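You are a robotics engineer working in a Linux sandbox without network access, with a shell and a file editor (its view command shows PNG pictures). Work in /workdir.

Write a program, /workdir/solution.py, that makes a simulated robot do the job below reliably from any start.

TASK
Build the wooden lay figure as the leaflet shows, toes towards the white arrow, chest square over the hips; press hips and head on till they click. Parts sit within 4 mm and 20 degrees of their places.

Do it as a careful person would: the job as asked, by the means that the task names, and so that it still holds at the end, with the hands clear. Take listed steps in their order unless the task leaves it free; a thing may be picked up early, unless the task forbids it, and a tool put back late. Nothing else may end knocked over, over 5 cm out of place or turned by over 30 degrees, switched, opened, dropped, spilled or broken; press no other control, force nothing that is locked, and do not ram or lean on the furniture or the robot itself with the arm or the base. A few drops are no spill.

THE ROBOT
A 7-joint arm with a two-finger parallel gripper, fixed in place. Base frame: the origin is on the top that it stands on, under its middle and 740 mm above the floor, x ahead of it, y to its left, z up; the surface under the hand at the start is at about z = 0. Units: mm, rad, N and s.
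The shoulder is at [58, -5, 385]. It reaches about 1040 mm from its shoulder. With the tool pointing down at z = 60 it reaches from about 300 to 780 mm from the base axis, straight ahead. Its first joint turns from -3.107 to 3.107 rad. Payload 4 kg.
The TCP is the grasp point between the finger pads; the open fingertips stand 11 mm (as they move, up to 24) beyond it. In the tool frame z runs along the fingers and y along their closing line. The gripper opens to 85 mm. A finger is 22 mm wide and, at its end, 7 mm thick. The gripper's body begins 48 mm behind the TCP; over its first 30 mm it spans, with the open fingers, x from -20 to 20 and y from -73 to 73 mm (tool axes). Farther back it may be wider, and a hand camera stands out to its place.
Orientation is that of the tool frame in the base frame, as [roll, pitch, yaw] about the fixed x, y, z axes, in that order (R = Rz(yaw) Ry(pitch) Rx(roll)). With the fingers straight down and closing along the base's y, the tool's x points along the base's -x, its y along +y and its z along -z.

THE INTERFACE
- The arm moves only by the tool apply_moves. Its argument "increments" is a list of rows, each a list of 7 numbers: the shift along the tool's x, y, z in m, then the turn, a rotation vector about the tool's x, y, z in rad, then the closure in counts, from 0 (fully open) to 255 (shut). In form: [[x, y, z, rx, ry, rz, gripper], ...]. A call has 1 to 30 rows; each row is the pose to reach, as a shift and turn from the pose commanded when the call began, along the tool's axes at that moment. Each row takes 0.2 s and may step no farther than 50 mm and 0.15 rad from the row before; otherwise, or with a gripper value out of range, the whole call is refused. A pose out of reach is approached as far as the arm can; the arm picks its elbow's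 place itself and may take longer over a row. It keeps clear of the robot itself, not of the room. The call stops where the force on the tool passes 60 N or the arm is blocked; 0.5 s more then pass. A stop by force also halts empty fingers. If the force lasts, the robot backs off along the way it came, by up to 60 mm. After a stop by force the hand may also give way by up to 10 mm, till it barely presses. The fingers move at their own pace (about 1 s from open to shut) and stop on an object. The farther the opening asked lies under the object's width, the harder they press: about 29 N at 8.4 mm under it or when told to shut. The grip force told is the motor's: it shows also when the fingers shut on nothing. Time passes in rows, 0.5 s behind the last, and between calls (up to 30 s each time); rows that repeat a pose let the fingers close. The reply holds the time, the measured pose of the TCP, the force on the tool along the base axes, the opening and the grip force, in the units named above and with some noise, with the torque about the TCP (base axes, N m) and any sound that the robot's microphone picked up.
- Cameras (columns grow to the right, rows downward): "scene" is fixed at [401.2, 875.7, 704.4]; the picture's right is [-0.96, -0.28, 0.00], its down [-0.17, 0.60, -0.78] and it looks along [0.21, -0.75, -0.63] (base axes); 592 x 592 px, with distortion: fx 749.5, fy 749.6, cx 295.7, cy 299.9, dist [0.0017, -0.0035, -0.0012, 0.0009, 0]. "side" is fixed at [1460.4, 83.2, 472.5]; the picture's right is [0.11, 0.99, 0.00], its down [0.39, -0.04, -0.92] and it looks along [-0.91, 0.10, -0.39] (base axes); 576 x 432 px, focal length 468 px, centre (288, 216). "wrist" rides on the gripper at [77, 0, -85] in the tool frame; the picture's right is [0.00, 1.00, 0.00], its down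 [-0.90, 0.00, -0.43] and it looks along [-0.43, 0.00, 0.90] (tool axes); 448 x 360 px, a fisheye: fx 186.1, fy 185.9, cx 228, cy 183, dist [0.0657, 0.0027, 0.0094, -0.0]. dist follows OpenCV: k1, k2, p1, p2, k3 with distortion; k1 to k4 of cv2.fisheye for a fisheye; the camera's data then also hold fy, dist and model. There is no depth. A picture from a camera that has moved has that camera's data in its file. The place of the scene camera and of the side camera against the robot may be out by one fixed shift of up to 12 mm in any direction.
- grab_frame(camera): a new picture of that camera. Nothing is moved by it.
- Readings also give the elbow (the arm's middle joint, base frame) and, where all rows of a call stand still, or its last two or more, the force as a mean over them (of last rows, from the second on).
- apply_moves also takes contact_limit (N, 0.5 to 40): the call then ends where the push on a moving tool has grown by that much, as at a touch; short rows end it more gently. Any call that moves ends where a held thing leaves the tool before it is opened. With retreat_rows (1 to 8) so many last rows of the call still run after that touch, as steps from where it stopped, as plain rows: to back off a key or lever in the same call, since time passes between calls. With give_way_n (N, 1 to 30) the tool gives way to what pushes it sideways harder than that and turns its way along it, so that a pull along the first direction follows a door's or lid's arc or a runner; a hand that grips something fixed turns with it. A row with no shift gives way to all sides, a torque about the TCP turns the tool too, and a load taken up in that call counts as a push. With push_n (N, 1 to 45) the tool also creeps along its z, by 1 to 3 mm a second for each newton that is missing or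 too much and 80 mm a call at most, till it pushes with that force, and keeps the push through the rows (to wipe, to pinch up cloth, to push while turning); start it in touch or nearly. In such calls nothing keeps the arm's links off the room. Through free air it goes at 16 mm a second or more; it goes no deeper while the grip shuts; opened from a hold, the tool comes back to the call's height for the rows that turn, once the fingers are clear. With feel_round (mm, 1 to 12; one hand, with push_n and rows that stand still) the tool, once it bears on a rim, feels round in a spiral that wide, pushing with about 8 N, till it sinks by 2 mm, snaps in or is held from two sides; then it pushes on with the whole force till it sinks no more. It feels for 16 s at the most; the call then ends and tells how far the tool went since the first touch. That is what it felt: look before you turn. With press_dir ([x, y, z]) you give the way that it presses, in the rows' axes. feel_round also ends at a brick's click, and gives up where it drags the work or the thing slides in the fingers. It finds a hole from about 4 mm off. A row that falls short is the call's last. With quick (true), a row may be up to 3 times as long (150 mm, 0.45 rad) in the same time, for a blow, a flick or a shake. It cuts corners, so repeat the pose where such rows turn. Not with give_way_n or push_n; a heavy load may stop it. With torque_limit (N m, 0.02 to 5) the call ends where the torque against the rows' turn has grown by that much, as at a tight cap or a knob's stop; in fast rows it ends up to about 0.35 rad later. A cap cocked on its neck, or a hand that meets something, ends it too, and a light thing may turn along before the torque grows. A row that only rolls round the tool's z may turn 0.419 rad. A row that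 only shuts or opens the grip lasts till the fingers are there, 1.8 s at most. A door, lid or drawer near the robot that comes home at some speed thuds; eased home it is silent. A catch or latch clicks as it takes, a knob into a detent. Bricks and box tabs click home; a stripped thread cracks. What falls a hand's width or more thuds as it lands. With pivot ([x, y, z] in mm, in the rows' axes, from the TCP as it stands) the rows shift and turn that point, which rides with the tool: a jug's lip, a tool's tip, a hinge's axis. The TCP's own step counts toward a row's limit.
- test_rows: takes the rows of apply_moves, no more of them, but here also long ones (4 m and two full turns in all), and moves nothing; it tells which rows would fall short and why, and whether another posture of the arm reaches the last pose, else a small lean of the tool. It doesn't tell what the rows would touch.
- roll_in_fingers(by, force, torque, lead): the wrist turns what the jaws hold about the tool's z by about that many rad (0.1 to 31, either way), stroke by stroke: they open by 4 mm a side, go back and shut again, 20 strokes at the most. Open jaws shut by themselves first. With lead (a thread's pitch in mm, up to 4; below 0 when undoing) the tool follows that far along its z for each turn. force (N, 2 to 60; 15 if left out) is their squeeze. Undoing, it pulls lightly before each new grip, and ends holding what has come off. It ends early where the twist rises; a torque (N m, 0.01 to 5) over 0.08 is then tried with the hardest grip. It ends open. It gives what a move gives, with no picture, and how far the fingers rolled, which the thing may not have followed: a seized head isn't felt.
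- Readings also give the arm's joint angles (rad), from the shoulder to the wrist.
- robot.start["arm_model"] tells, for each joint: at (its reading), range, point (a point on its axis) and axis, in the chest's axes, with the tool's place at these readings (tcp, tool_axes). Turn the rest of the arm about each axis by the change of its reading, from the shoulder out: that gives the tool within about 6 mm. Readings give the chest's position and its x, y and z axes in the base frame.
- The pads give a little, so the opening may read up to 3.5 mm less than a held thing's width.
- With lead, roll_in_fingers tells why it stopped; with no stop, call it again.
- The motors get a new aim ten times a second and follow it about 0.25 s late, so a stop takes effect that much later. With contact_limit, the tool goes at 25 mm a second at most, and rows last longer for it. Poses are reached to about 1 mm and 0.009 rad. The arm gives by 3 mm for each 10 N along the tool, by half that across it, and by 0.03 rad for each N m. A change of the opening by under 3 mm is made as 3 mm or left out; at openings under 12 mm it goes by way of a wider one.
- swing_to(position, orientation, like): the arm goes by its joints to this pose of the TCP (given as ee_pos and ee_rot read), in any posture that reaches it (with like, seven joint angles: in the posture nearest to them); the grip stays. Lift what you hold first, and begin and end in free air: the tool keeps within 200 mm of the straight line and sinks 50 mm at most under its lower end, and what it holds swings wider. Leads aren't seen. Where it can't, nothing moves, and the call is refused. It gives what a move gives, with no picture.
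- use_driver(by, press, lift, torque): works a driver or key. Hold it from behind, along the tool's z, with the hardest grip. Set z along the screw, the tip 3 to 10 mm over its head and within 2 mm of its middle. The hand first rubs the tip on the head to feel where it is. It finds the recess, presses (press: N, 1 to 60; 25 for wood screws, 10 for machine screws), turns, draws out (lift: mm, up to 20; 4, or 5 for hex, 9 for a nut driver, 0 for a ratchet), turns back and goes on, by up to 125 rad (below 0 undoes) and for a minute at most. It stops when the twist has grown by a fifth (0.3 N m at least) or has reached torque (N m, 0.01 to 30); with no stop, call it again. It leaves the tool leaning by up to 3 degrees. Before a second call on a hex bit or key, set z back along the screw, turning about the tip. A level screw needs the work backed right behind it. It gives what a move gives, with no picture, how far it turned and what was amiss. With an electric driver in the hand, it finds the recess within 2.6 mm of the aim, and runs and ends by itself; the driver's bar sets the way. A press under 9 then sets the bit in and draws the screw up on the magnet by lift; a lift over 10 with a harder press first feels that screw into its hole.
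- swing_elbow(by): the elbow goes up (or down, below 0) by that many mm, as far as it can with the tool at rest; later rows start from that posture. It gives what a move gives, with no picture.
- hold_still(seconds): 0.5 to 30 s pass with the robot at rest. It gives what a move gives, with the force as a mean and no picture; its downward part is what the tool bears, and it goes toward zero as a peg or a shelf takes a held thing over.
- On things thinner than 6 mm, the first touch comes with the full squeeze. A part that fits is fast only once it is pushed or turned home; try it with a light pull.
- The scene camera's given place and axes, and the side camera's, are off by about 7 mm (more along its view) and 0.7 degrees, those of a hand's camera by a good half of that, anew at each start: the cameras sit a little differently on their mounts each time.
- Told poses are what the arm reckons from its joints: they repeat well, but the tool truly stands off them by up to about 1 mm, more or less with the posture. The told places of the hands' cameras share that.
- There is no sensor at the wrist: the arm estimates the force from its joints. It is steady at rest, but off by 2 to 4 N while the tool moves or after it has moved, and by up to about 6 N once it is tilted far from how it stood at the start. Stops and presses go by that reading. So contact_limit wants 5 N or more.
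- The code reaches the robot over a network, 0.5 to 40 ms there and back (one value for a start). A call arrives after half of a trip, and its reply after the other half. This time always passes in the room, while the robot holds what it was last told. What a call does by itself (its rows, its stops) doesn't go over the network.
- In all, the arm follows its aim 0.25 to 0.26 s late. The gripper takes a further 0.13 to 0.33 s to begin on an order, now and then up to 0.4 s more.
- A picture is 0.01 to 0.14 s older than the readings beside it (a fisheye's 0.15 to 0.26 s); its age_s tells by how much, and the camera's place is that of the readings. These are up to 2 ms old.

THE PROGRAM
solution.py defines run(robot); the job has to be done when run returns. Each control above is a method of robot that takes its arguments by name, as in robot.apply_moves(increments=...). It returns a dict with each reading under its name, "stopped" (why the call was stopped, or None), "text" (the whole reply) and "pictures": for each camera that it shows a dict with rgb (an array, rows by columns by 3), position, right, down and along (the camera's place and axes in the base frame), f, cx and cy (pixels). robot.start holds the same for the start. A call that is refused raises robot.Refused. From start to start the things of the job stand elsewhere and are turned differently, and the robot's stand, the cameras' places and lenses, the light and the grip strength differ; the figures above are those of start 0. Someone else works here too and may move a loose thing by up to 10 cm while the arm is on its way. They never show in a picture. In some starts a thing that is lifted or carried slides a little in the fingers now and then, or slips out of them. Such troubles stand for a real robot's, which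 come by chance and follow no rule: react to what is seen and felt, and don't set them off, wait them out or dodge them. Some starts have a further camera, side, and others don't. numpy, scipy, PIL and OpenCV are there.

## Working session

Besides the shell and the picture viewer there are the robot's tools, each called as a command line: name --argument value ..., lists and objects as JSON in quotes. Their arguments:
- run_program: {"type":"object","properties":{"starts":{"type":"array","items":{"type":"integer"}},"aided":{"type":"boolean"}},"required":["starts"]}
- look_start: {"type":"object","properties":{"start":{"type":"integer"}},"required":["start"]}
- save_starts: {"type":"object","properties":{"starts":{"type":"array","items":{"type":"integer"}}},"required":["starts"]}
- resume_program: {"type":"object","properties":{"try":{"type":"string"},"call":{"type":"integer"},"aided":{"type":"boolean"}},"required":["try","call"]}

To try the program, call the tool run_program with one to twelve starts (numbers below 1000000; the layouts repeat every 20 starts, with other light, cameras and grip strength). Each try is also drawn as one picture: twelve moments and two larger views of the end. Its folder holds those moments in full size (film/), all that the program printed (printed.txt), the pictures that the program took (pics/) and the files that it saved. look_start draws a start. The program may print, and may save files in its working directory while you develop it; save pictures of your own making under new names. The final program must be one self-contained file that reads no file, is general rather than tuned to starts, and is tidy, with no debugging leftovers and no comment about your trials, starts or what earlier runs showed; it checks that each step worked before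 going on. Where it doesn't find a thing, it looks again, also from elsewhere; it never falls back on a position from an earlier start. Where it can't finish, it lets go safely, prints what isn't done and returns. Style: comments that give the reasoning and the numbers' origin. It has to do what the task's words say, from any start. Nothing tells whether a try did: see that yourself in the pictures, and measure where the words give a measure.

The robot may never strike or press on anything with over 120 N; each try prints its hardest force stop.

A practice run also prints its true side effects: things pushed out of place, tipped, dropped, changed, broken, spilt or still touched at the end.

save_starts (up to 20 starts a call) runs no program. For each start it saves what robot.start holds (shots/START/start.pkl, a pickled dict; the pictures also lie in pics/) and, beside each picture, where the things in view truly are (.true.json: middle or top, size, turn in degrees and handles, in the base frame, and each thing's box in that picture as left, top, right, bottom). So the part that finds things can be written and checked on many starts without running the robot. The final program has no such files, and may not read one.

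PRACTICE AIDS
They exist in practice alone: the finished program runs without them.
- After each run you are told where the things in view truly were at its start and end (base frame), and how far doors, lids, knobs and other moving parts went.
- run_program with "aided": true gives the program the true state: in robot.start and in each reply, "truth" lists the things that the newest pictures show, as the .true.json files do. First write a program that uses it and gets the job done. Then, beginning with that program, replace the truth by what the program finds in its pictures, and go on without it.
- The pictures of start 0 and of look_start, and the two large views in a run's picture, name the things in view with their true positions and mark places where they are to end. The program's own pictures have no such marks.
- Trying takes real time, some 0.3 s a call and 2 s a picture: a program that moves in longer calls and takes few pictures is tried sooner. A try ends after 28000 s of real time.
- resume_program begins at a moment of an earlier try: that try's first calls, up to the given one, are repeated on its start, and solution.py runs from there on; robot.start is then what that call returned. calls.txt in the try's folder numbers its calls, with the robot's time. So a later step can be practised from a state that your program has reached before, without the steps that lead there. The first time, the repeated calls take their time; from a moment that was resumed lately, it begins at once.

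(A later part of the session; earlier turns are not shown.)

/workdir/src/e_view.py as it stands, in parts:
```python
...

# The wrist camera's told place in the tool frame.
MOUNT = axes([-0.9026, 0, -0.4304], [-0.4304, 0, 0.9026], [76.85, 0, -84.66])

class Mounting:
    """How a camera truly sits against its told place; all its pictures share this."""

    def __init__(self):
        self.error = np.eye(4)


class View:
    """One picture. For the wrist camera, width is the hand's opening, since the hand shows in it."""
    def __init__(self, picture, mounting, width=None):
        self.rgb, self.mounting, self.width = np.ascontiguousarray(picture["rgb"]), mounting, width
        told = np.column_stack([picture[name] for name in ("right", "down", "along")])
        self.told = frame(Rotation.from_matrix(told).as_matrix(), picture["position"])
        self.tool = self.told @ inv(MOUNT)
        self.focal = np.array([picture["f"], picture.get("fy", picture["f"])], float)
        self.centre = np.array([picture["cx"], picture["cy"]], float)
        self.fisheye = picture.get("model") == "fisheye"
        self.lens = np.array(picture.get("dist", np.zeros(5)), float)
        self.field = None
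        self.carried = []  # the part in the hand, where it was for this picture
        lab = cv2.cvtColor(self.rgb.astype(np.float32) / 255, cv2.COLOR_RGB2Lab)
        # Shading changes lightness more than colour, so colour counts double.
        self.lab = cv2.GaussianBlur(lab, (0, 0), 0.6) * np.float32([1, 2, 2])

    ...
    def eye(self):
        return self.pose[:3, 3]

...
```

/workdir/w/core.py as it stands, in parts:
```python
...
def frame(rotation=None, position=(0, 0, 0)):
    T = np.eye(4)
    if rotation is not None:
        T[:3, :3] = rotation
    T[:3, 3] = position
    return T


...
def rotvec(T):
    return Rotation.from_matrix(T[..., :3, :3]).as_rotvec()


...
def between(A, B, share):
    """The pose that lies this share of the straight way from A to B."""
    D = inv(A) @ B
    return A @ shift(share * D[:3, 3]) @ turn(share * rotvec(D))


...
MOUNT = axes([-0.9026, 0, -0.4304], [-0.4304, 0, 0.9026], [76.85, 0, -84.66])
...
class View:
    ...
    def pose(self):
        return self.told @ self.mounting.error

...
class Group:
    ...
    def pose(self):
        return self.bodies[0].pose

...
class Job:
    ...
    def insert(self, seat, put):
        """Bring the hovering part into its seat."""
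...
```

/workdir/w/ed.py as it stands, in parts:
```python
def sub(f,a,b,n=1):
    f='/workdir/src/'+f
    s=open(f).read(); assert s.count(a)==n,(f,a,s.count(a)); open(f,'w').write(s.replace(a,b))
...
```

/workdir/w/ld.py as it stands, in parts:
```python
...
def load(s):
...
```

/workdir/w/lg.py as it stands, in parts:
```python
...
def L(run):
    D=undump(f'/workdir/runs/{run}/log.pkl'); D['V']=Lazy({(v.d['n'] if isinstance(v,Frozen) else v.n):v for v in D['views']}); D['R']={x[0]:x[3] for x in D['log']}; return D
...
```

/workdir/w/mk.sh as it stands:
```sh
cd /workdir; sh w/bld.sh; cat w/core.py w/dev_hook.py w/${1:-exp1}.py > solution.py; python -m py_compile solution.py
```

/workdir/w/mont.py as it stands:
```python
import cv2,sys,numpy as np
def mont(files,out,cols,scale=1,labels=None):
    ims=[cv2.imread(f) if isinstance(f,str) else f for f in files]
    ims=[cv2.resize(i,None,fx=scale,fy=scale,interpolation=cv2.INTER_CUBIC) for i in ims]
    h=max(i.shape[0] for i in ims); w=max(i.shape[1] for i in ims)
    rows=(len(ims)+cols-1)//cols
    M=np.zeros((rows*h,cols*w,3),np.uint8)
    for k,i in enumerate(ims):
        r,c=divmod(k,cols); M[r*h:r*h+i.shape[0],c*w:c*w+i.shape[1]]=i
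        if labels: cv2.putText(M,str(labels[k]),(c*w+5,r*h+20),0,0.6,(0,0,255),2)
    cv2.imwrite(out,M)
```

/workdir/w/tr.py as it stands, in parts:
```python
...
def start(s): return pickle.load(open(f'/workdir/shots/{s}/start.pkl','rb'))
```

```bash
cd /workdir; cat src/j_plan.py
```

```text
# --------------------------------------------------------------------------
# Choosing a grasp that serves both for taking a part up and for setting it down.
# Choices are weighed by costs: 0 is an upright hand with room all round, 1 is about one real drawback.
# --------------------------------------------------------------------------

ALL_ROUND = [heading(yaw) for yaw in np.arange(24) * np.pi / 12]


def level_pinches(kind):
    """The pinches with a level closing line that a lying part offers: its two outermost points face each other."""
    hull, lying = SHAPES[kind].hull, rest_poses(kind)[0]
    for closing in [heading(yaw) @ lying[:3, :3] for yaw in np.arange(48) * np.pi / 24]:
        a, b = hull[np.argmax(hull @ closing)], hull[np.argmin(hull @ closing)]
        if angle(a - b, closing) < 0.3:  # well inside the friction cone of rubber on wood
            yield (a + b) / 2, [closing], (a - b) @ closing, 0.6


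# Where a part can be pinched: (middle between the pads, closing lines, width, cost).
PINCHES = {
    "shin": [(41 * Z, ALL_ROUND, 18.2, 0), (31 * Z, [Z, -Z], 62.0, 0.6)],
    "thigh": [(41 * Z, ALL_ROUND, 22.0, 0), (28 * Z, [Z, -Z], 56.0, 0.6)],
    "hips": [(9 * Z, [X, -X], 52.2, 0), (9 * Z, [Y, -Y], 31.4, 0),
             ([14, 0, 14], [Z, -Z], 28.0, 0.6), ([-14, 0, 14], [Z, -Z], 28.0, 0.6)],
    "ball": [(8 * Z, ALL_ROUND, 26.6, 0), (8 * Z, [Z, -Z], 16.0, 0.3)],
    "chest": [(40 * Z, [Y, -Y], 34.6, 0), (40 * Z, [X, -X], 57.8, 0.5), (25 * Z, [Z, -Z], 50.0, 0.6)],
    "arm": [([8.8, 0, 4], [X, -X], 28.4, 0), ([0, 0, -5.5], [Z, -Z], 33.0, 0.8),
            ([5, 0, 5.5], [Y, -Y], 13.8, 0), ([5, 0, 8], [Y, -Y], 13.8, 0.1),
            *[([LIMB_X, 0, z], ALL_ROUND, width, cost) for z, width, cost in
              ((-13, 14.4, 0.3), (-33, 12.6, 0.3), (-53, 12.0, 0.3), (-83, 11.0, 0.9))]],
    "head": [(28 * Z, ALL_ROUND, 27.8, 0), *level_pinches("head")],
}
# Where on the pad the pinch lies: (back from the tip, off the pad's middle, cost). Near an edge it holds worse.
PADS = [(depth, side, deep + 0.05 * abs(side)) for depth, deep in ((11, 0), (7.5, 0.15), (5, 0.45), (3.5, 0.9))
        for side in (0, -3.5, 3.5, -7, 7)] + [(2.5, -8.5, 2.0), (2.5, 8.5, 2.0)]
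BACK_OFF = 45.0  # mm behind a grasp from which the hand comes in along its fingers
HOVER = 40.0     # mm over a part's way in at which the swings begin and end
LET_GO = 7.0     # mm by which the fingers open to let go
SQUEEZE = 9.0    # mm under a part's width at which they press their hardest


class Place:
    """Where a part is to go: the poses that will do, and how far it slides down into them.

    drop is how far above its seat the part may be let go, where the fingers have no room lower down,
    and hover how far above it the swing ends.
    """

    def __init__(self, poses, depth=0.0, drop=0.0):
        self.poses, self.depth, self.drop, self.hover = poses, depth, drop, depth + HOVER


@dataclass
class Pick:
    """How to take a part: the tool's pose in the part's frame before and after the fingers shut, and
    the posture at BACK_OFF behind it."""
    cost: float
    reach: np.ndarray
    grasp: np.ndarray
    width: float
    opening: float
    posture: np.ndarray


@dataclass
class Put:
    """How to set a part down: which of the place's poses it gets, and the posture in which it hovers."""
    cost: float
    place: Place
    index: int
    drop: float
    posture: np.ndarray


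@dataclass
class Plan:
    """How to move a part; lift is how far it is first raised straight up."""
    cost: float
    part: Body
    lift: float
    pick: Pick
    put: Put


@functools.lru_cache(maxsize=None)
def grasp_table(kind):
    """Tool poses in the part's frame, with their widths and costs: a row for each way in, a column for each pad."""
    pinches = [(axes(closing, np.cross(closing, Z if abs(closing[2]) < 1 else X), middle) @ turn(Y * lean), width, cost)
               for middle, closings, width, cost in PINCHES[kind]
               for closing in closings for lean in np.arange(48) * np.pi / 24]
    poses = np.array([[pose @ shift([side, 0, depth - finger_tip(width)]) for depth, side, _ in PADS]
                      for pose, width, _ in pinches])
    widths, costs = np.array([pinch[1:] for pinch in pinches]).T
    return poses, widths, costs[:, None] + np.array(PADS)[:, 2]


def pinch_points(kind):
    """For each way in, the middle between the pads."""
    grasps, widths, _ = grasp_table(kind)
    return grasps[:, 0, :3, 3] + (finger_tip(widths) - PADS[0][0])[:, None] * grasps[:, 0, :3, 2]


def threading_costs(kind):
    """For each way in, what speaks against it where the part is to go on a rod or into a hole."""
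    grasps = grasp_table(kind)[0][:, 0]
    sight = unit((grasps @ MOUNT)[:, :3, 3] - mouth(kind))
    # A camera that looks across the bore has to judge the way in by distance, its weakest sense.
    costs = 1.2 * np.maximum(0, 0.6 - sight[:, 2])
    if kind == "arm":
        costs += 0.4 * (np.abs(sight[:, 1]) < 0.45 * sight[:, 0])  # the limb hides the pin
    # A push that passes the pinch at a distance turns the part between the pads.
    return costs + 0.07 * np.abs(np.sum(np.cross(pinch_points(kind), Z) * grasps[:, :3, 1], 1))


def askew(kind, pose, skew):
    """The grasp table's poses turned by skew about the upright line through each pinch.

    Fingers that shut from there swivel a lying part into line. That gives the hand new ways
    in where the part is far off or hemmed in.
    """
    grasps = grasp_table(kind)[0]
    if not skew:
        return grasps
    return np.array([turn(skew * pose[2, :3], pinch) for pinch in pinch_points(kind)])[:, None] @ grasps


def swept(width):
    """The room that the hand takes while it comes in or backs off along its fingers."""
    return hand_boxes(width) - [[0, 0, BACK_OFF], [0, 0, 0]]


@functools.lru_cache(maxsize=None)
def clears_itself(kind, way, pad):
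    """Whether the hand can come in to a grasp of the table without meeting the part itself."""
    grasps, widths, _ = grasp_table(kind)
    return any(Room.gap(grasps[way, pad], swept(widths[way] + 2 * spare), SHAPES[kind].sparse, 2) > 0.5
               for spare in (6.0, 2.5))


def tight(gap):
    """The cost of passing something at this distance; 1.5 mm is what pictures and arm may be off together."""
    return np.where(gap > 1.5, 3 / np.clip(gap, 1.5, 6) - 0.5, np.inf)


def parking(room, part, rests):
    """The rest poses, turned all round, at the four roomiest spots of the board within easy reach (540 mm)."""
    spots = apply(room.board.pose, grid(span(-270, 270, 20), span(-85, 85, 20), [BOARD_TOP]))
    free = cKDTree(room.points([part, "rim"])[:, :2]).query(spots[:, :2])[0] - part.shape.radius
    worth = np.where(free > 10, np.minimum(free, 70) - 0.2 * np.abs(np.linalg.norm(spots, axis=1) - 540), -np.inf)
    rests = [rest @ twin for rest in rests for twin in twins(part.kind)]
    poses = []
    for _ in range(4):
        if worth.max() > -np.inf:
            spot = spots[worth.argmax()]
            worth[np.linalg.norm(spots - spot, axis=1) < 90] = -np.inf
            poses += [shift(spot) @ turn(Z * yaw) @ rest for yaw in np.arange(12) * np.pi / 6 for rest in rests]
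    return np.array(poses).reshape(-1, 4, 4)


class Planner:
    """Searches for the grasps that bring a part to one of some places; it keeps what it has worked out.

    After a failure, unrest adds a random cost to each way in and each goal, so that the next try is a different one.
    """

    def __init__(self, driver, part, places, unrest=0.0, without=()):
        self.driver, self.room, self.kin, self.part, self.unrest = driver, driver.room, driver.kin, part, unrest
        self.grasps, self.widths, costs = grasp_table(part.kind)
        self.costs = costs + unrest * driver.random.random((len(costs), 1))
        if places[0].depth:
            self.costs += threading_costs(part.kind)[:, None]
        self.goals = [(place, index) for place in places for index in range(len(place.poses))]
        self.poses = np.concatenate([place.poses for place in places])
        self.whim = unrest * driver.random.random(len(self.poses))
        self.onward = self.rough_cost(self.poses @ self.grasps[:, None, 0])
        self.points = self.room.points([part, *without])
        self.near = self.room.around(self.points, self.poses[:, :3, 3])
        self.known = {}

    def rough_cost(self, tools):
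        """A quick rating of tool poses: upright is best; infinite where the arm or the table plainly rules them out."""
        wrist = tools[..., :3, 3] - self.kin.wrist * tools[..., :3, 2]
        stretch = np.linalg.norm(wrist - self.kin.points[1], axis=-1) / (self.kin.upper + self.kin.fore)
        up = tools[..., 2, :]
        lean, cant = np.arccos(np.clip(-up[..., 2], -1, 1)), np.abs(up[..., 1])  # of the fingers and the closing line
        lowest = np.minimum(up @ [-60, 0, -64, 1], up @ [100, 0, -80, 1])  # the corners of the hand's box and camera
        possible = (stretch > 0.3) & (stretch < 0.985) & (lean < 1.62) & (cant < 0.45) & (lowest > 0)
        return np.where(possible, 0.35 * lean ** 2 + 2 * cant + 8 * np.maximum(stretch - 0.9, 0), np.inf)

    def floor_cost(self, tools, width):
        return 0.4 * tight(self.room.floor_gaps(tools, hand_boxes(width)) + 0.4)

    def posture_for(self, way):
        """(cost, posture): the easiest posture from which the arm can follow this way of tool poses."""
        postures = self.kin.postures(way[0])
        for q in postures[np.argsort(self.driver.effort(postures) + 2 * self.kin.strain(postures))][:4]:
            followed = self.driver.track(q, way)
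            if followed is not None and self.room.arm_gap(followed, self.points) > 12:
                return self.kin.strain(followed).max(), q
        return np.inf, None

    def room_to_take(self, pose, reach, grasp, width, lift, near):
        """(cost, opening) for coming in over the part at this pose and lifting it."""
        best, tool = (np.inf, None), pose @ reach
        swivel = np.linalg.norm(rotvec(inv(reach) @ grasp))
        if swivel > 0.01 and self.room.gap(tool @ inv(grasp), self.part.shape.boxes, near, 2) < 0:
            return best
        # Askew, the part takes more room between the 22 mm wide pads.
        for spare in (6.0, 4.0, 2.5) + (8.5, 11.0) * int(swivel > 0.01):
            opening = min(width + 2 * spare, 85)
            boxes = swept(opening)
            if best[0] > tight(spare + 1):
                # The part itself and the table's height are better known than the neighbours.
                gap = min(self.room.gap(reach, boxes, self.part.shape.sparse, 6) + 1,
                          3 * self.room.floor_gap(tool, boxes), self.room.gap(tool, boxes, near, 6))
                best = min(best, (tight(gap), opening), key=lambda choice: choice[0])
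        rising = [shift(Z * height) @ tool for height in span(0, lift, 10)]
        return best if best[1] and self.room.gap(rising, hand_boxes(width), near, 2, 1.5) > 1.5 else (np.inf, None)

    def room_to_put(self, tool, width, place):
        """(cost, drop) for bringing the part down to its place and letting go of it."""
        best, boxes = (np.inf, None), swept(width + LET_GO)
        for drop in np.arange(0, place.drop + 0.1, 2.0):
            raised = shift(Z * drop) @ tool
            if best[0] > 0.08 * drop:
                gap = self.room.gap(raised, boxes, self.near, 6)
                cost = 0.08 * drop + tight(gap) + self.floor_cost(raised, width)[0]
                above = [shift(Z * height) @ tool for height in span(drop, place.hover, 10)]
                if cost < best[0] and self.room.gap(above, hand_boxes(width), self.near, 2, 1.5) > 1.5:
                    best = (cost, drop)
        return best

    def once(self, method, tool, *more):
        """The method's answer for a tool pose, worked out once: turned parts give the same poses many times over."""
        key = (method.__name__, np.round(tool + 1e-4, 2).tobytes())
            self.known[key] = method(tool, *more)

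    def blocked(self, tool, width, near):
        """Whether something is in the hand's way, wherever on the pads the pinch lies."""
        return self.room.gap(tool, swept(width + 5) + [[8.5, 0, 0], [-8.5, 0, -8.5]], near, 2) < 1.5

    def posture_to_put(self, tool, place, drop):
        high, low = (shift(Z * height) @ tool for height in (place.hover, drop))
        return self.posture_for([high, low, low @ shift(-BACK_OFF * Z)])

    def open_goals(self, way):
        """The twelve likeliest goals at which the hand has room when it holds the part by this way in."""
        def is_open(j):
            tool = shift(Z * self.goals[j][0].drop) @ self.poses[j] @ self.grasps[way, 0]
            return np.isfinite(self.onward[way, j]) and not self.once(self.blocked, tool, self.widths[way], self.near)

        if way not in self.known:
            self.known[way] = list(itertools.islice(filter(is_open, np.argsort(self.onward[way])), 12))
        return self.known[way]

    def put(self, grasp, width, budget=np.inf, goals=None):
        """The cheapest way under budget to set the part down from this grasp, or None.

        Goals that turn out to be beyond the arm are struck from the list.
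        """
        best, tools = None, self.poses @ grasp
        rough = self.rough_cost(tools) + self.whim
        goals = list(np.argsort(rough)) if goals is None else goals
        for j in goals[:]:
            place, index = self.goals[j]
            room, drop = self.once(self.room_to_put, tools[j], width, place) if rough[j] < budget else (np.inf, None)
            if rough[j] + room < budget:
                strain, posture = self.once(self.posture_to_put, tools[j], place, drop)
                if posture is None:
                    goals.remove(j)
                elif rough[j] + room + strain < budget:
                    best = Put(rough[j] + room + strain, place, index, drop, posture)
                    budget = best.cost - 0.05
        return best

    def direct(self, pose, lift=HOVER, budget=np.inf, patience=400, skew=0.0):
        """The cheapest way found under budget to bring the part from this pose to a place in one grasp, or None."""
        # First the ways in that the arm reaches at both ends; then the pads that stay off the table.
        reaches = askew(self.part.kind, pose, skew)
        first = self.costs + self.rough_cost(pose @ reaches[:, 0])[:, None]
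        second = self.onward.min(1)
        first[first.min(1) + second >= budget] = np.inf
        for i in np.flatnonzero(np.isfinite(first[:, 0])):
            first[i] += self.floor_cost(pose @ reaches[i], self.widths[i])
        # Pads of one way in tend to fail together, so its later pads wait till other ways were tried.
        bound = first + second[:, None]
        order = np.argsort(bound + 0.12 * np.argsort(np.argsort(first, 1), 1), None)
        near = self.room.around(self.points, apply(pose, [self.part.shape.middle]))
        best, shut = None, {}
        for i, pad in zip(*np.unravel_index(order[np.isfinite(bound.flat[order])], bound.shape)):
            if bound[i, pad] >= budget:
                continue
            reach, grasp, width = reaches[i, pad], self.grasps[i, pad], self.widths[i]
            if i not in shut:
                shut[i] = self.blocked(pose @ reaches[i, 0], width, near)
            if shut[i] or not clears_itself(self.part.kind, i, pad) or not self.open_goals(i):
                continue
            patience -= 1
            if patience < 0:
                break
            room, opening = self.room_to_take(pose, reach, grasp, width, lift, near)
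            put = self.put(grasp, width, budget - first[i, pad] - room, self.open_goals(i)) if opening else None
            if put:
                tool = pose @ reach
                strain, posture = self.posture_for([tool @ shift(-BACK_OFF * Z), tool, shift(Z * lift) @ tool])
                pick = Pick(first[i, pad] + room + strain, reach, grasp, width, opening, posture)
                shut[i] = posture is None
                if pick.cost + put.cost < budget:
                    best = Plan(pick.cost + put.cost, self.part, lift, pick, put)
                    budget, patience = best.cost - 0.05, min(patience, 60)
        return best

    def holds_good(self, plan):
        """Whether the hand still has room for the plan's grasp, now that things have been seen from close by."""
        near = self.room.around(self.points, [self.part.middle])
        pick = plan.pick
        room, opening = self.room_to_take(self.part.pose, pick.reach, pick.grasp, pick.width, plan.lift, near)
        pick.opening = opening or pick.opening
        return room < pick.cost + 0.7

    def detour(self, lift=HOVER, budget=np.inf, patience=24):
        """The first leg of the cheapest way found that sets the part down on the board for a new grasp, or None."""
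        poses = parking(self.room, self.part, safe_rests(self.part.kind))
        there = self.costs[:, :1] + self.rough_cost(poses @ self.grasps[:, None, 0])
        first = (self.rough_cost(self.part.pose @ self.grasps[:, 0])[:, None] + there).min(0)
        bound = first + (there + self.onward.min(1)[:, None]).min(0)
        best, order = None, bound.copy()
        for _ in range(patience):
            if not np.isfinite(order).any():
                break
            k = order.argmin()
            # Poses like one that was tried tend to fare alike, so they wait their turn.
            same_turn = np.sum(poses[:, :3, :3] * poses[k, :3, :3], (1, 2)) > 2.6  # within 37 degrees
            same_side_up = poses[:, 2, :3] @ poses[k, 2, :3] > 0.9
            order += 0.3 * same_turn + 0.1 * same_side_up
            order[k] = np.inf
            second = self.direct(poses[k], budget=budget - first[k], patience=120)
            if second:
                leg = Planner(self.driver, self.part, [Place([poses[k]])], self.unrest)
                plan = leg.direct(self.part.pose, lift, budget - second.cost, 200)
                if plan:
                    plan.cost += second.cost
                    best, budget = plan, plan.cost - 0.25
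        return best
```

```bash
cd /workdir/w; export OMP_NUM_THREADS=1 OPENBLAS_NUM_THREADS=1; python - <<'E'
from lg import *
import glob
for run in sorted(os.path.basename(d) for d in glob.glob('/workdir/runs/018*')+glob.glob('/workdir/runs/020*')):
    D=L(run); job=D['job']; e=job.driver.mountings['wrist'].error
    v=job.driver.view
    print(run, e[:3,3].round(1), np.degrees(rotvec(e)).round(2), 'board z',job.room.board.pose[2,3].round(2), v.focal, v.centre, v.lens.round(3), v.rgb.shape)
D=L('020_start106')
for n in (375,397,419,536):
    print(n,[t for t in D['R'][n].get('truth',[]) if 'ball' in str(t)])
E
```

```text
018_start80 [ 4.8 -3.1  1.5] [-0.15  0.12 -0.34] board z -0.24 [186.1 185.9] [228. 183.] [ 0.07  0.    0.01 -0.  ] (360, 448, 3)
018_start83 [ 4.7 -1.1 -0.6] [-0.01  0.2  -0.59] board z -0.39 [186.1 185.9] [228. 183.] [ 0.07  0.    0.01 -0.  ] (360, 448, 3)
018_start84 [-3.4 -0.7 -1. ] [0.13 0.09 0.12] board z -0.43 [186.1 185.9] [228. 183.] [ 0.07  0.    0.01 -0.  ] (360, 448, 3)
018_start85 [ 1.4  2.2 -1.7] [-0.18 -0.12 -0.8 ] board z 0.24 [186.1 185.9] [228. 183.] [ 0.07  0.    0.01 -0.  ] (360, 448, 3)
018_start86 [-0.4  5.2  0.4] [ 0.03 -0.17  0.4 ] board z -0.03 [186.1 185.9] [228. 183.] [ 0.07  0.    0.01 -0.  ] (360, 448, 3)
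018_start88 [-1.1 -2.1  1. ] [-0.45 -0.16 -0.06] board z -0.0 [186.1 185.9] [228. 183.] [ 0.07  0.    0.01 -0.  ] (360, 448, 3)
018_start89 [-1.   1.  -1.3] [-0.1   0.2  -0.04] board z -0.01 [186.1 185.9] [228. 183.] [ 0.07  0.    0.01 -0.  ] (360, 448, 3)
018_start91 [-0.8 -1.5 -1.9] [ 0.13 -0.29  0.69] board z -0.09 [186.1 185.9] [228. 183.] [ 0.07  0.    0.01 -0.  ] (360, 448, 3)
018_start93 [  3.9  -0.1 -12.8] [-0.12  0.08  0.18] board z -0.65 [186.1 185.9] [228. 183.] [ 0.07  0.    0.01 -0.  ] (360, 448, 3)
018_start95 [-1.4  2.4 -9.6] [-0.09  0.38  0.06] board z -0.25 [186.1 185.9] [228. 183.] [ 0.07  0.    0.01 -0.  ] (360, 448, 3)
018_start96 [ 0.6 -1.6  1.3] [-0.55 -0.29  0.01] board z 0.15 [186.1 185.9] [228. 183.] [ 0.07  0.    0.01 -0.  ] (360, 448, 3)
020_start103 [  1.2   2.3 -15.6] [-0.56  0.07  0.09] board z -0.09 [186.1 185.9] [228. 183.] [ 0.07  0.    0.01 -0.  ] (360, 448, 3)
020_start106 [ -2.2   4.4 -15.9] [-0.22 -0.21 -0.08] board z -0.15 [186.1 185.9] [228. 183.] [ 0.07  0.    0.01 -0.  ] (360, 448, 3)
375 [{'name': 'figure waist ball', 'centre': [575.0, -45.0, 17.0], 'size': [27.0, 27.0, 16.0], 'yaw': -162.0, 'tilt': 0, 'foot_top_z': [9.0, 25.0]}]
397 [{'name': 'figure waist ball', 'centre': [577.0, -46.0, 17.0], 'size': [27.0, 27.0, 16.0], 'yaw': -154.0, 'tilt': 0, 'foot_top_z': [9.0, 25.0]}]
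419 [{'name': 'figure waist ball', 'centre': [578.0, -44.0, 17.0], 'size': [27.0, 27.0, 16.0], 'yaw': -161.0, 'tilt': 0, 'foot_top_z': [9.0, 25.0]}]
536 [{'name': 'figure waist ball', 'centre': [587.0, 96.0, 17.0], 'size': [27.0, 27.0, 16.0], 'yaw': 164.0, 'tilt': 0, 'foot_top_z': [9.0, 25.0]}]
```

```bash
cd /workdir/w; export OMP_NUM_THREADS=1 OPENBLAS_NUM_THREADS=1; grep -E " take | width |PLAN" ../runs/020_start106/notes.txt | head -28; cat ../src/i_parts.py
```

```text
64 PLAN shin Seat c0.3(0.2 0.1) L29,29 d0 o30-18
79 take shin 3 0.99 [ 0.14  0.03 -0.06] [-0.22 -0.44  1.17]
83  width 18.1 18.2 26.2 [-0.27 -0.73  0.07] [-0.07  0.01 -0.07]
113 PLAN shin Seat c0.4(0.1 0.3) L22,22 d0 o30-18
130 take shin 3 0.95 [-0.12 -0.15  0.56] [-0.01  0.35  0.09]
134  width 18.1 18.2 26.2 [-0.04  0.3  -0.25] [-0.01 -0.33 -0.16]
164 PLAN thigh Seat c0.0(0.0 0.0) L7,7 d0 o34-22
182 take thigh 3 0.98 [-0.56  0.21 -0.1 ] [-0.1   0.11  0.  ]
186  width 22.1 22.0 35.2 [-0.31  0.3  -0.22] [-0.04 -0.16  0.17]
217 PLAN thigh Seat c0.1(0.1 0.0) L7,7 d0 o34-22
231 take thigh 3 1.0 [-0.14 -0.18  0.01] [-0.05 -0.11 -0.  ]
235  width 22.1 22.0 29.5 [0.38 0.4  0.49] [-0.09  0.13  0.15]
266 PLAN hips Seat c2.7(1.8 1.0) L59,45 d0 o64-52
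285 take hips 3 0.95 [0.12 0.71 0.14] [-1.32  0.53  0.17]
289  width 52.1 52.2 29.7 [-0.43 -0.28  0.77] [ 0.05 -0.05 -0.22]
338 PLAN ball Seat c1.1(0.6 0.5) L3,0 d4 o39-27
355 take ball 3 1.0 [ 0.32 -0.38  0.11] [-0.73 -1.21  0.01]
359  width 13.7 26.6 1.2 [ 2.91 -0.09  6.93] [ 0.02 -0.58  0.19]
361 PLAN ball Seat c1.1(0.6 0.5) L1,0 d4 o39-27
375 take ball 3 0.97 [ 0.72 -0.11 -0.68] [-0.06  0.12  0.  ]
379  width 14.5 26.6 1.9 [ 3.11 -0.18  7.91] [-0.03 -0.2  -0.09]
381 PLAN ball Seat c1.2(0.7 0.5) L1,0 d4 o39-27
397 take ball 3 0.97 [2.66 0.07 0.61] [-0.34 -0.42  0.01]
401  width 18.5 26.6 1.1 [2.37 1.34 6.46] [-0.07 -0.37  0.19]
403 PLAN ball Seat c1.1(0.6 0.5) L1,0 d4 o39-27
419 take ball 3 1.0 [ 0.84  1.02 -0.61] [ 0.41 -0.22 -0.01]
423  width 25.6 26.6 34.6 [-0.18  0.18 -0.06] [ 0.11 -0.25  0.1 ]
481 PLAN ball Seat c1.6(0.4 1.2) L15,60 d8 o39-27
# --------------------------------------------------------------------------
# Finding the parts: try their outlines all over the table, then fit the likeliest places.
# Only edges count, since light and colour cast can give wood, board and table the same colour.
# --------------------------------------------------------------------------

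# 300 directions spread evenly over the sphere, on a spiral that turns by the golden angle.
SIGHTS = np.array([np.sqrt(1 - z * z) * heading(2.39996 * k) + z * Z for k, z in enumerate(np.linspace(-1, 1, 300))])
SLANTS = 12  # edge directions that are told apart
PAD = 60     # px round an edge map, for outlines that leave the picture


@functools.lru_cache(maxsize=None)
def outline_table(kind):
    """For each of SIGHTS, 40 points of the part's outline and 40 just outside them; thin steel counts a third."""
    shape, table = SHAPES[kind], []
    for sight in SIGHTS:
        points, normals, colours = shape.outline(shape.middle + 280 * sight, 0.006)
        keep = np.flatnonzero((colours != "steel") | (np.arange(len(points)) % 3 == 0))
        keep = keep[np.linspace(0, len(keep) - 1, 40).astype(int)]
        table.append([points[keep], points[keep] + 0.5 * normals[keep]])
    return np.array(table)


def edge_maps(view):
    """For each slant, how surely (0 to 250) such an edge lies within a pixel; all above the grain count alike."""
    lab, field = cv2.GaussianBlur(view.lab, (0, 0), 0.6), view.open_field()
    slope = np.gradient(lab, axis=1) + 1j * np.gradient(lab, axis=0)
    power = (np.abs(slope) ** 2).sum(2)
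    # Squaring doubles the angle, so that it doesn't matter which side of an edge is the brighter.
    edges = (slope ** 2).sum(2) / (ndimage.maximum_filter(power, 5) + 4 * np.median(power[field]) + 1e-3)
    edges = np.pad(edges * field, PAD)
    # An edge counts for the slants within 27 degrees of its own: 0.6 is the cosine of twice that.
    maps = [(edges * np.exp(-2j * np.pi * k / SLANTS)).real - 0.6 * np.abs(edges) for k in range(SLANTS)]
    return np.uint8(250 * ndimage.maximum_filter(np.maximum(maps, 0) / 0.4, (1, 3, 3)))


def turned_rests(kind):
    """A part's rest poses at all yaws that look different, in steps that move its ends by 5 mm."""
    poses = []
    for rest in rest_poses(kind):
        upright = abs(rest[2, 2]) > 0.9
        full = 0.1 if upright and kind in ROUND else np.pi if upright and kind in TWINS else 2 * np.pi
        poses += [turn(Z * yaw) @ rest for yaw in np.arange(0, full, 5 / SHAPES[kind].radius)]
    return np.array(poses)


def scan(kind, maps, board, low, high):
    """Poses of a part in a box (low and high x and y in the board's frame), best supported by edges first.

    The box is cut into tiles of 45 mm, over which an outline keeps its shape and only shifts.
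    """
    poses, table, found = turned_rests(kind), outline_table(kind), []
    for corner in grid(np.arange(low[0], high[0], 45), np.arange(low[1], high[1], 45), [0]):
        spots = corner + grid(range(0, 45, 3), range(0, 45, 3), [0])
        # Near the board's rim a part may lie half on it.
        spots[:, 2] = BOARD_TOP * np.clip(0.5 + (BOARD_HALF - np.abs(spots[:, :2])).min(1) / 30, 0, 1)
        spots = apply(board.pose, spots)
        middle, score = spots.mean(0), 0
        views = nearest_views(maps, middle, 4)
        if len(views) < 2:
            continue
        for view in views:
            outlines = table[((view.eye - middle) @ poses[:, :3, :3] @ SIGHTS.T).argmax(1)]
            uv = view.project(outlines @ poses[:, None, :3, :3].swapaxes(2, 3) + poses[:, None, None, :3, 3] + middle)
            slants = np.round(np.angle((uv[:, 1] - uv[:, 0]) @ [1, 1j]) * SLANTS / np.pi) % SLANTS
            edges = maps[view]
            cells = np.round(uv[:, 0] + PAD) @ [1, edges.shape[2]] + slants * edges[0].size
            moves = np.round(view.project(spots + 15 * Z) - view.project(middle + 15 * Z)) @ [1, edges.shape[2]]
            score = score + edges.take(np.int32(cells)[..., None] + np.int32(moves), mode="clip").sum(1, np.int32)
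        found += [(score[i].max() / len(views), shift(spots[score[i].argmax()]) @ poses[i])
                  for i in np.argsort(-score.max(1))[:12]]
    return np.array([pose for _, pose in sorted(found, key=lambda one: -one[0])]).reshape(-1, 4, 4)


def pose_gap(kind, pose, poses):
    """How far the ends of a part lie apart between poses; turns that leave it looking the same don't count."""
    shape = SHAPES[kind]
    ends = shape.middle + shape.half * np.vstack([np.eye(3), -np.eye(3)])[[2, 5] if kind in ROUND else slice(None)]
    there = ends @ poses[..., :3, :3].swapaxes(-1, -2) + poses[..., None, :3, 3]
    return np.min([np.linalg.norm(there - apply(pose @ twin, ends), axis=-1).max(-1) for twin in twins(kind)], 0)


def nearest_views(views, point, count=5):
    """The nearest pictures that show the point; past the second, none from much farther off than the first."""
    seeing = sorted(((np.linalg.norm(view.eye - point), view) for view in views if view.shows(point[None], 12)[0]),
                    key=lambda pair: pair[0])
    return [view for i, (distance, view) in enumerate(seeing[:count]) if i < 2 or distance < 1.55 * seeing[0][0]]


def rivals(body):
    """Poses that fill nearly the same room as the body's, and so may be mistaken for it."""
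    if body.kind == "arm":
        others = [turn(Z * roll, LIMB_X * X) for roll in np.radians([30, 60, 120, 150, 180, 210, 240, 300, 330])]
        others += [shift(6 * Z), shift(-6 * Z), turn(np.pi * X, -41 * Z), turn(np.pi * Y, [LIMB_X, 0, -41])]
    elif body.kind == "shin":
        others = [turn(Z * roll) for roll in np.arange(1, 6) * np.pi / 3]
    elif body.kind in ("head", "ball"):
        middle = (27 if body.kind == "head" else 8) * Z
        others = [turn(tilt * heading(k * np.pi / 2), middle) for tilt in (0.35, 0.8) for k in range(4)]
    else:
        others = [turn(np.pi * X, 13 * Z if body.kind == "hips" else body.shape.middle)]
    return [Body(body.kind, body.pose @ other) for other in others]


def best_fit(body, views, others):
    """Fit the body and its rivals to the pictures, and keep the pose that matches best."""
    before = body.pose
    for _ in range(3):
        tried = [body] + rivals(body)
        matches = [fit([one], views, others, (4, 3, 2, 2), (4, 0.2))[0] for one in tried]
        best = int(np.argmax(np.add(matches, 0.01 * (np.arange(len(tried)) == 0))))
        body.pose, body.match = tried[best].pose, matches[best]
        if best == 0:
            break
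    body.pose = nearest_alike(body.kind, body.pose, before)
    return body


def tidy(part):
    """Give a round part the frame that rest_poses would: the ball's z axis up, and a lying one's y axis up."""
    if part.kind == "ball" and part.pose[2, 2] < 0:
        part.pose = part.pose @ TWINS["ball"][1]
    if part.kind in ROUND and abs(part.pose[2, 2]) < 0.99:
        part.pose = axes(Z, part.pose[:3, 2], part.pose[:3, 3])
    return part


def best_guess(kind, poses, count, views, others):
    """Fit the first count distinct poses that are free of the other bodies; gives the best match, or None."""
    tried = []
    while len(tried) < count and len(poses):
        body = Body(kind, poses[0])
        poses = poses[pose_gap(kind, body.pose, poses) > 0.25 * body.shape.radius]
        if not any(body.overlaps(other) for other in others):
            body.match = fit([body], nearest_views(views, body.middle), others, (4, 3, 2, 2), (4, 0.2))[0]
            tried.append(body)
    tried = [body for body in tried if body.match > 0.5 and body.seen > 40]
    best = max(tried, key=lambda body: body.match, default=None)
    return best and tidy(best_fit(best, nearest_views(views, best.middle), others))


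def find_parts(views, board, low, high, wanted, known):
    """The wanted parts (a list of kinds) that are found in the box, and the best guess at each kind that is not.

    A true part shows an edge along 80% of its outline or more; clutter gives 60% at the most.
    """
    maps = {view: edge_maps(view) for view in views}
    poses = {kind: scan(kind, maps, board, low, high) for kind in set(wanted)}
    found, guesses, wanted = [], {}, list(wanted)
    # A small part's outline may fit a piece of a large one, so the large and the plain cases go first.
    for good, count in ((0.88, 5), (0.7, 14)):
        for kind in ("chest", "hips", "shin", "thigh", "head", "arm", "ball"):
            while kind in wanted:
                best = guesses[kind] = best_guess(kind, poses[kind], count, views, known + found)
                if not best or best.match < good or any(best.overlaps(other) for other in known + found):
                    break
                found.append(best)
                wanted.remove(kind)
    return found, [guesses[kind] for kind in set(wanted) if guesses[kind]]


def yellow_map(view):
    """Where the picture shows yellow cloth, whose green is nearer to its red than that of wood."""
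    logs = log_colour(view, 0.7)
    yellow = np.uint8((logs @ [-1, 2, -1] > 0.36) | (np.exp(logs) @ [-1, 2, -1] > 42))
    yellow = cv2.morphologyEx(yellow, cv2.MORPH_OPEN, np.ones((9, 9)))
    return ndimage.binary_fill_holes(cv2.morphologyEx(yellow, cv2.MORPH_CLOSE, np.ones((15, 15))))


def find_cloth(views, board):
    """Points all over the yellow shirts (under 70 mm high), with a low rim of 16 mm for a board under them."""
    ticks = np.arange(-680, 681, 8.0), np.arange(-230, 380, 8.0), np.arange(6, 71, 8.0)
    points = apply(board.pose, grid(*ticks))
    # Cloth is where the pictures agree on yellow; near ones count more.
    values = np.array([on_picture(view, yellow_map(view), points) for view in views])
    weights = np.isfinite(values) / np.array([np.linalg.norm(points - view.eye, axis=1) ** 3 for view in views])
    cloth = ((weights * np.nan_to_num(values)).sum(0) > 0.55 * weights.sum(0)) & (np.isfinite(values).sum(0) > 1)
    cloth = cloth.reshape([len(t) for t in ticks])
    # It lies on the table, and covers more of it than the largest part does (35 cells).
    patches = ndimage.label(ndimage.binary_opening(cloth[..., :3].any(2), np.ones((3, 3))))[0]
    cloth &= ((patches > 0) & (np.bincount(patches.ravel())[patches] > 50))[..., None]
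    cloth = np.flip(np.logical_or.accumulate(np.flip(cloth, 2), 2), 2)
    cloth[..., 0] = ndimage.binary_dilation(cloth[..., 0], np.ones((5, 5)))
    return points[(cloth & ~ndimage.binary_erosion(cloth)).ravel()]
```

```bash
cd /workdir/w; export OMP_NUM_THREADS=1 OPENBLAS_NUM_THREADS=1; python - <<'E'
from lg import *
import glob
for run in sorted(os.path.basename(d) for d in glob.glob('/workdir/runs/018*')+glob.glob('/workdir/runs/020*')):
    D=L(run); job=D['job']; d=job.driver.drift
    print(run, d[:3,3].round(2), np.degrees(rotvec(d)).round(2))
D=L('020_start106')
for n in (375,397):
    v=D['V'][n]; r=D['R'][n-1]
    T=frame(Rotation.from_euler("xyz", r["ee_rot"]).as_matrix(), r["ee_pos"])
    print((inv(T)@v.told).round(3))
print(MOUNT)
E
```

```text
018_start80 [ 0.28 -0.48 -0.2 ] [-0.05 -0.    0.11]
018_start83 [ 0.55  0.21 -0.15] [0.   0.18 0.04]
018_start84 [ 0.15 -0.14 -0.53] [ 0.08 -0.04 -0.01]
018_start85 [0.17 0.27 0.29] [ 0.1  -0.04 -0.02]
018_start86 [ 0.46 -0.31  0.08] [ 0.06 -0.02 -0.02]
018_start88 [-0.11 -0.51  0.45] [0.01 0.04 0.09]
018_start89 [-0.57  0.42 -0.55] [-0.04 -0.09 -0.05]
018_start91 [ 0.36  0.33 -0.81] [-0.07 -0.13 -0.1 ]
018_start93 [-1.01  0.09  2.38] [ 0.07 -0.01 -0.05]
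018_start95 [0.37 0.47 0.09] [-0.09 -0.15 -0.04]
018_start96 [-0.42 -0.5   0.09] [ 0.06 -0.02 -0.06]
020_start103 [-1.79 -0.1   5.08] [-0.07 -0.01  0.04]
020_start106 [-3.07  0.42  5.64] [-0.06  0.11 -0.02]
[[  0.    -0.9   -0.43  73.45]
 [  1.     0.     0.    -0.26]
 [ -0.    -0.43   0.9  -79.39]
 [  0.     0.     0.     1.  ]]
[[  0.    -0.9   -0.43  74.83]
 [  1.     0.    -0.     0.06]
 [  0.    -0.43   0.9  -79.25]
 [  0.     0.     0.     1.  ]]
[[  0.    -0.9   -0.43  76.85]
 [  1.     0.     0.     0.  ]
 [  0.    -0.43   0.9  -84.66]
 [  0.     0.     0.     1.  ]]
```

save_starts --starts '[103,106,93]'

```text
shots/103: start.pkl, pics/000_scene.true.json, pics/000_wrist.true.json, pics/000_side.true.json
shots/106: start.pkl, pics/000_scene.true.json, pics/000_wrist.true.json, pics/000_side.true.json
shots/93: start.pkl, pics/000_scene.true.json, pics/000_wrist.true.json, pics/000_side.true.json
```

```bash
cd /workdir; export OMP_NUM_THREADS=1 OPENBLAS_NUM_THREADS=1; ls shots | tr '\n' ' '; grep -n "MOUNT\|Mounting\|mountings" src/*.py; python - <<'E'
import pickle,glob,numpy as np
from scipy.spatial.transform import Rotation as R
np.set_printoptions(suppress=True,precision=3,linewidth=200)
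s=pickle.load(open('shots/106/start.pkl','rb'))
print(s.keys()); print(s['text'][:1500]); print({k:v for k,v in s['pictures']['wrist'].items() if k!='rgb'})
for f in sorted(glob.glob('shots/*/start.pkl'),key=lambda f:int(f.split('/')[1])):
    s=pickle.load(open(f,'rb')); p=s['pictures']['wrist']; M=R.from_euler('xyz',s['ee_rot']).as_matrix()
    print(f.split('/')[1], M.T@(np.array(p['position'])-s['ee_pos']), M.T@p['along'], M.T@p['right'], p['f'],p['cx'],p['cy'],p['rgb'].shape, list(s['pictures']))
E
```

```text
0 1 10 103 106 11 12 13 14 15 16 17 18 19 2 3 4 5 6 7 8 9 93 src/e_view.py:6:MOUNT = axes([-0.9026, 0, -0.4304], [-0.4304, 0, 0.9026], [76.85, 0, -84.66])
src/e_view.py:9:class Mounting:
src/e_view.py:23:        self.tool = self.told @ inv(MOUNT)
src/e_view.py:45:        other.tool, other.told = tool, tool @ MOUNT
src/g_drive.py:19:        self.mountings = {camera: Mounting() for camera in ("wrist", "scene")}
src/g_drive.py:66:            return View(picture, self.mountings[camera])
src/g_drive.py:67:        self.view = View(picture, self.mountings[camera], self.width)
src/j_plan.py:105:    sight = unit((grasps @ MOUNT)[:, :3, 3] - mouth(kind))
src/k_survey.py:11:    return [(dip, straight @ turn(Z * roll) @ turn(-X * dip) @ inv(MOUNT))
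src/k_survey.py:43:        driver, room, wrist = self.driver, self.room, self.driver.mountings["wrist"]
src/k_survey.py:67:        wrist = self.driver.mountings["wrist"]
dict_keys(['stopped', 'text', 'clock', 'ee_pos', 'ee_rot', 'force', 'ft_torque', 'gripper_width', 'gripper_force', 'joint angles', 'elbow', 'chest position', 'chest axes', 'pictures', 'arm_model'])
clock: 0.0
ee_pos: [244.0, 382.4, 352.9]
ee_rot: [3.142, 0.0, 3.141]
force: [0.0, 0.0, 0.0]
ft_torque: [0.0, 0.0, 0.0]
gripper_width: 85.3
gripper_force: 0.0
joint angles: [1.042, 0.328, -0.105, 1.639, 0.037, 1.175, 1.984]
elbow: [133.2, 114.1, 782.9]
chest position: [-0.0, -0.2, 384.7]
chest axes: [[1.0, -0.0002, 0.0], [0.0002, 1.0, 0.0], [0.0, 0.0, 1.0]]
{'position': array([168.9, 382.2, 431.9]), 'right': array([ 0.   ,  1.   , -0.001]), 'down': array([0.902, 0.   , 0.431]), 'along': array([ 0.431, -0.001, -0.902]), 'f': 186.1, 'cx': 228.0, 'cy': 183.0, 'fy': 185.9, 'dist': array([ 0.066,  0.003,  0.009, -0.   ]), 'model': 'fisheye', 'age_s': 0.215}
0 [ 77.4    -0.496 -84.8  ] [-0.43   0.001  0.903] [ 0.003  1.    -0.   ] 186.1 228.0 183.0 (360, 448, 3) ['scene', 'wrist', 'side']
1 [ 76.432   0.328 -84.653] [-0.431  0.     0.902] [0.001 1.    0.   ] 186.1 228.0 183.0 (360, 448, 3) ['scene', 'wrist', 'side']
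2 [ 77.3     0.227 -84.5  ] [-0.43  -0.002  0.903] [-0.002  1.     0.001] 186.1 228.0 183.0 (360, 448, 3) ['scene', 'wrist', 'side']
3 [ 76.5    -0.181 -84.7  ] [-0.429  0.001  0.903] [ 0.     1.    -0.001] 186.1 228.0 183.0 (360, 448, 3) ['scene', 'wrist', 'side']
4 [ 76.4    -0.481 -84.5  ] [-0.432  0.001  0.902] [ 0.001  1.    -0.   ] 186.1 228.0 183.0 (360, 448, 3) ['scene', 'wrist', 'side']
5 [ 77.1    -0.396 -84.9  ] [-0.43   0.002  0.903] [ 0.001  1.    -0.002] 186.1 228.0 183.0 (360, 448, 3) ['scene', 'wrist', 'side']
6 [ 77.331  -0.52  -84.555] [-0.429 -0.001  0.903] [-0.001  1.     0.001] 186.1 228.0 183.0 (360, 448, 3) ['scene', 'wrist', 'side']
7 [ 77.101  -0.227 -84.6  ] [-0.431 -0.001  0.902] [0. 1. 0.] 186.1 228.0 183.0 (360, 448, 3) ['scene', 'wrist', 'side']
8 [ 77.     -0.466 -84.4  ] [-0.43   0.     0.903] [-0.002  1.    -0.001] 186.1 228.0 183.0 (360, 448, 3) ['scene', 'wrist', 'side']
9 [ 76.431   0.043 -84.553] [-0.429  0.001  0.903] [0.002 1.    0.   ] 186.1 228.0 183.0 (360, 448, 3) ['scene', 'wrist', 'side']
10 [ 76.5    -0.866 -84.599] [-0.431  0.001  0.903] [ 0.002  1.    -0.   ] 186.1 228.0 183.0 (360, 448, 3) ['scene', 'wrist', 'side']
11 [ 76.632   0.743 -84.654] [-0.431  0.001  0.903] [-0.     1.    -0.001] 186.1 228.0 183.0 (360, 448, 3) ['scene', 'wrist', 'side']
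12 [ 76.5    -0.013 -84.7  ] [-0.431 -0.     0.902] [0.    1.    0.001] 186.1 228.0 183.0 (360, 448, 3) ['scene', 'wrist', 'side']
13 [ 76.631  -0.534 -84.654] [-0.43  -0.     0.903] [-0.  1.  0.] 186.1 228.0 183.0 (360, 448, 3) ['scene', 'wrist', 'side']
14 [ 76.531   0.212 -84.753] [-0.429 -0.001  0.903] [-0.     1.     0.001] 186.1 228.0 183.0 (360, 448, 3) ['scene', 'wrist', 'side']
15 [ 76.131  -0.019 -84.752] [-0.429 -0.     0.903] [-0.  1. -0.] 186.1 228.0 183.0 (360, 448, 3) ['scene', 'wrist', 'side']
16 [ 76.801   0.343 -84.9  ] [-0.431  0.     0.902] [-0.001  1.    -0.   ] 186.1 228.0 183.0 (360, 448, 3) ['scene', 'wrist', 'side']
17 [ 77.07    0.304 -84.746] [-0.432  0.     0.902] [-0.     1.    -0.001] 186.1 228.0 183.0 (360, 448, 3) ['scene', 'wrist', 'side']
18 [ 77.001  -0.527 -84.6  ] [-0.431 -0.002  0.902] [-0.001  1.     0.002] 186.1 228.0 183.0 (360, 448, 3) ['scene', 'wrist', 'side']
19 [ 76.2     0.095 -84.7  ] [-0.43   0.002  0.903] [ 0.002  1.    -0.002] 186.1 228.0 183.0 (360, 448, 3) ['scene', 'wrist', 'side']
93 [ 75.299   0.569 -82.2  ] [-0.43  -0.001  0.903] [-0.  1.  0.] 186.1 228.0 183.0 (360, 448, 3) ['scene', 'wrist', 'side']
103 [ 73.84   -0.545 -79.547] [-0.429  0.001  0.903] [ 0.     1.    -0.001] 186.1 228.0 183.0 (360, 448, 3) ['scene', 'wrist', 'side']
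106 [ 75.1    -0.277 -79.   ] [-0.432 -0.001  0.902] [0.    1.    0.001] 186.1 228.0 183.0 (360, 448, 3) ['scene', 'wrist', 'side']
```

```bash
cd /workdir; export OMP_NUM_THREADS=1 OPENBLAS_NUM_THREADS=1; cat w/ed.py; python - <<'E'
import sys; sys.path.insert(0,'w')
from ed import *
sub('e_view.py','''# The wrist camera's told place in the tool frame.
''','''# The wrist camera's place in the tool frame by the robot's description; good enough for choosing views.
''')
sub('e_view.py','''    """How a camera truly sits against its told place; all its pictures share this."""

    def __init__(self):
        self.error = np.eye(4)
''','''    """How a camera sits; all its pictures share this."""

    def __init__(self):
        self.error = np.eye(4)  # its true place against the told one
        self.place, self.count = MOUNT, 0  # for the wrist camera, the told place in the tool frame

    def tell(self, place):
        """Take in a reading of the told place. It may be some mm from MOUNT; the mean evens out the readings' noise."""
        self.count += 1
        self.place = between(self.place, place, 1 / self.count)


def told_place(picture):
    told = np.column_stack([picture[name] for name in ("right", "down", "along")])
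    return frame(Rotation.from_matrix(told).as_matrix(), picture["position"])
''')
sub('e_view.py','''        told = np.column_stack([picture[name] for name in ("right", "down", "along")])
        self.told = frame(Rotation.from_matrix(told).as_matrix(), picture["position"])
        self.tool = self.told @ inv(MOUNT)
''','''        self.told = told_place(picture)
        self.tool = self.told @ inv(mounting.place)
''')
sub('e_view.py','tool, tool @ MOUNT','tool, tool @ self.mounting.place')
sub('g_drive.py','''        self.view = View(picture, self.mountings[camera], self.width)
''','''        self.mountings[camera].tell(inv(self.told) @ told_place(picture))
        self.view = View(picture, self.mountings[camera], self.width)
''')
E
sh w/mk.sh exp1
```

```text
def sub(f,a,b,n=1):
    f='/workdir/src/'+f
    s=open(f).read(); assert s.count(a)==n,(f,a,s.count(a)); open(f,'w').write(s.replace(a,b))
def cut(f,a,b,new):
    f='/workdir/src/'+f
    s=open(f).read(); assert s.count(a)==1,(f,a,s.count(a)); i=s.index(a); j=s.index(b,i+1) if b else len(s); open(f,'w').write(s[:i]+new+s[j:])
```

save_starts --starts '[200,201,202,203,204,205,206,207,208,209,210,211,212,213,214,215,216,217,218,219]'

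```text
shots/200: start.pkl, pics/000_scene.true.json, pics/000_wrist.true.json, pics/000_side.true.json
shots/201: start.pkl, pics/000_scene.true.json, pics/000_wrist.true.json, pics/000_side.true.json
shots/202: start.pkl, pics/000_scene.true.json, pics/000_wrist.true.json, pics/000_side.true.json
shots/203: start.pkl, pics/000_scene.true.json, pics/000_wrist.true.json, pics/000_side.true.json
shots/204: start.pkl, pics/000_scene.true.json, pics/000_wrist.true.json, pics/000_side.true.json
shots/205: start.pkl, pics/000_scene.true.json, pics/000_wrist.true.json, pics/000_side.true.json
shots/206: start.pkl, pics/000_scene.true.json, pics/000_wrist.true.json, pics/000_side.true.json
shots/207: start.pkl, pics/000_scene.true.json, pics/000_wrist.true.json, pics/000_side.true.json
shots/208: start.pkl, pics/000_scene.true.json, pics/000_wrist.true.json, pics/000_side.true.json
shots/209: start.pkl, pics/000_scene.true.json, pics/000_wrist.true.json, pics/000_side.true.json
shots/210: start.pkl, pics/000_scene.true.json, pics/000_wrist.true.json, pics/000_side.true.json
shots/211: start.pkl, pics/000_scene.true.json, pics/000_wrist.true.json, pics/000_side.true.json
shots/212: start.pkl, pics/000_scene.true.json, pics/000_wrist.true.json, pics/000_side.true.json
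shots/213: start.pkl, pics/000_scene.true.json, pics/000_wrist.true.json, pics/000_side.true.json
shots/214: start.pkl, pics/000_scene.true.json, pics/000_wrist.true.json, pics/000_side.true.json
shots/215: start.pkl, pics/000_scene.true.json, pics/000_wrist.true.json, pics/000_side.true.json
shots/216: start.pkl, pics/000_scene.true.json, pics/000_wrist.true.json, pics/000_side.true.json
shots/217: start.pkl, pics/000_scene.true.json, pics/000_wrist.true.json, pics/000_side.true.json
shots/218: start.pkl, pics/000_scene.true.json, pics/000_wrist.true.json, pics/000_side.true.json
shots/219: start.pkl, pics/000_scene.true.json, pics/000_wrist.true.json, pics/000_side.true.json
```

save_starts --starts '[220,221,222,223,224,225,226,227,228,229,230,231,232,233,234,235,236,237,238,239]'

```text
shots/220: start.pkl, pics/000_scene.true.json, pics/000_wrist.true.json, pics/000_side.true.json
shots/221: start.pkl, pics/000_scene.true.json, pics/000_wrist.true.json, pics/000_side.true.json
shots/222: start.pkl, pics/000_scene.true.json, pics/000_wrist.true.json, pics/000_side.true.json
shots/223: start.pkl, pics/000_scene.true.json, pics/000_wrist.true.json, pics/000_side.true.json
shots/224: start.pkl, pics/000_scene.true.json, pics/000_wrist.true.json, pics/000_side.true.json
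shots/225: start.pkl, pics/000_scene.true.json, pics/000_wrist.true.json, pics/000_side.true.json
shots/226: start.pkl, pics/000_scene.true.json, pics/000_wrist.true.json, pics/000_side.true.json
shots/227: start.pkl, pics/000_scene.true.json, pics/000_wrist.true.json, pics/000_side.true.json
shots/228: start.pkl, pics/000_scene.true.json, pics/000_wrist.true.json, pics/000_side.true.json
shots/229: start.pkl, pics/000_scene.true.json, pics/000_wrist.true.json, pics/000_side.true.json
shots/230: start.pkl, pics/000_scene.true.json, pics/000_wrist.true.json, pics/000_side.true.json
shots/231: start.pkl, pics/000_scene.true.json, pics/000_wrist.true.json, pics/000_side.true.json
shots/232: start.pkl, pics/000_scene.true.json, pics/000_wrist.true.json, pics/000_side.true.json
shots/233: start.pkl, pics/000_scene.true.json, pics/000_wrist.true.json, pics/000_side.true.json
shots/234: start.pkl, pics/000_scene.true.json, pics/000_wrist.true.json, pics/000_side.true.json
shots/235: start.pkl, pics/000_scene.true.json, pics/000_wrist.true.json, pics/000_side.true.json
shots/236: start.pkl, pics/000_scene.true.json, pics/000_wrist.true.json, pics/000_side.true.json
shots/237: start.pkl, pics/000_scene.true.json, pics/000_wrist.true.json, pics/000_side.true.json
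shots/238: start.pkl, pics/000_scene.true.json, pics/000_wrist.true.json, pics/000_side.true.json
shots/239: start.pkl, pics/000_scene.true.json, pics/000_wrist.true.json, pics/000_side.true.json
```

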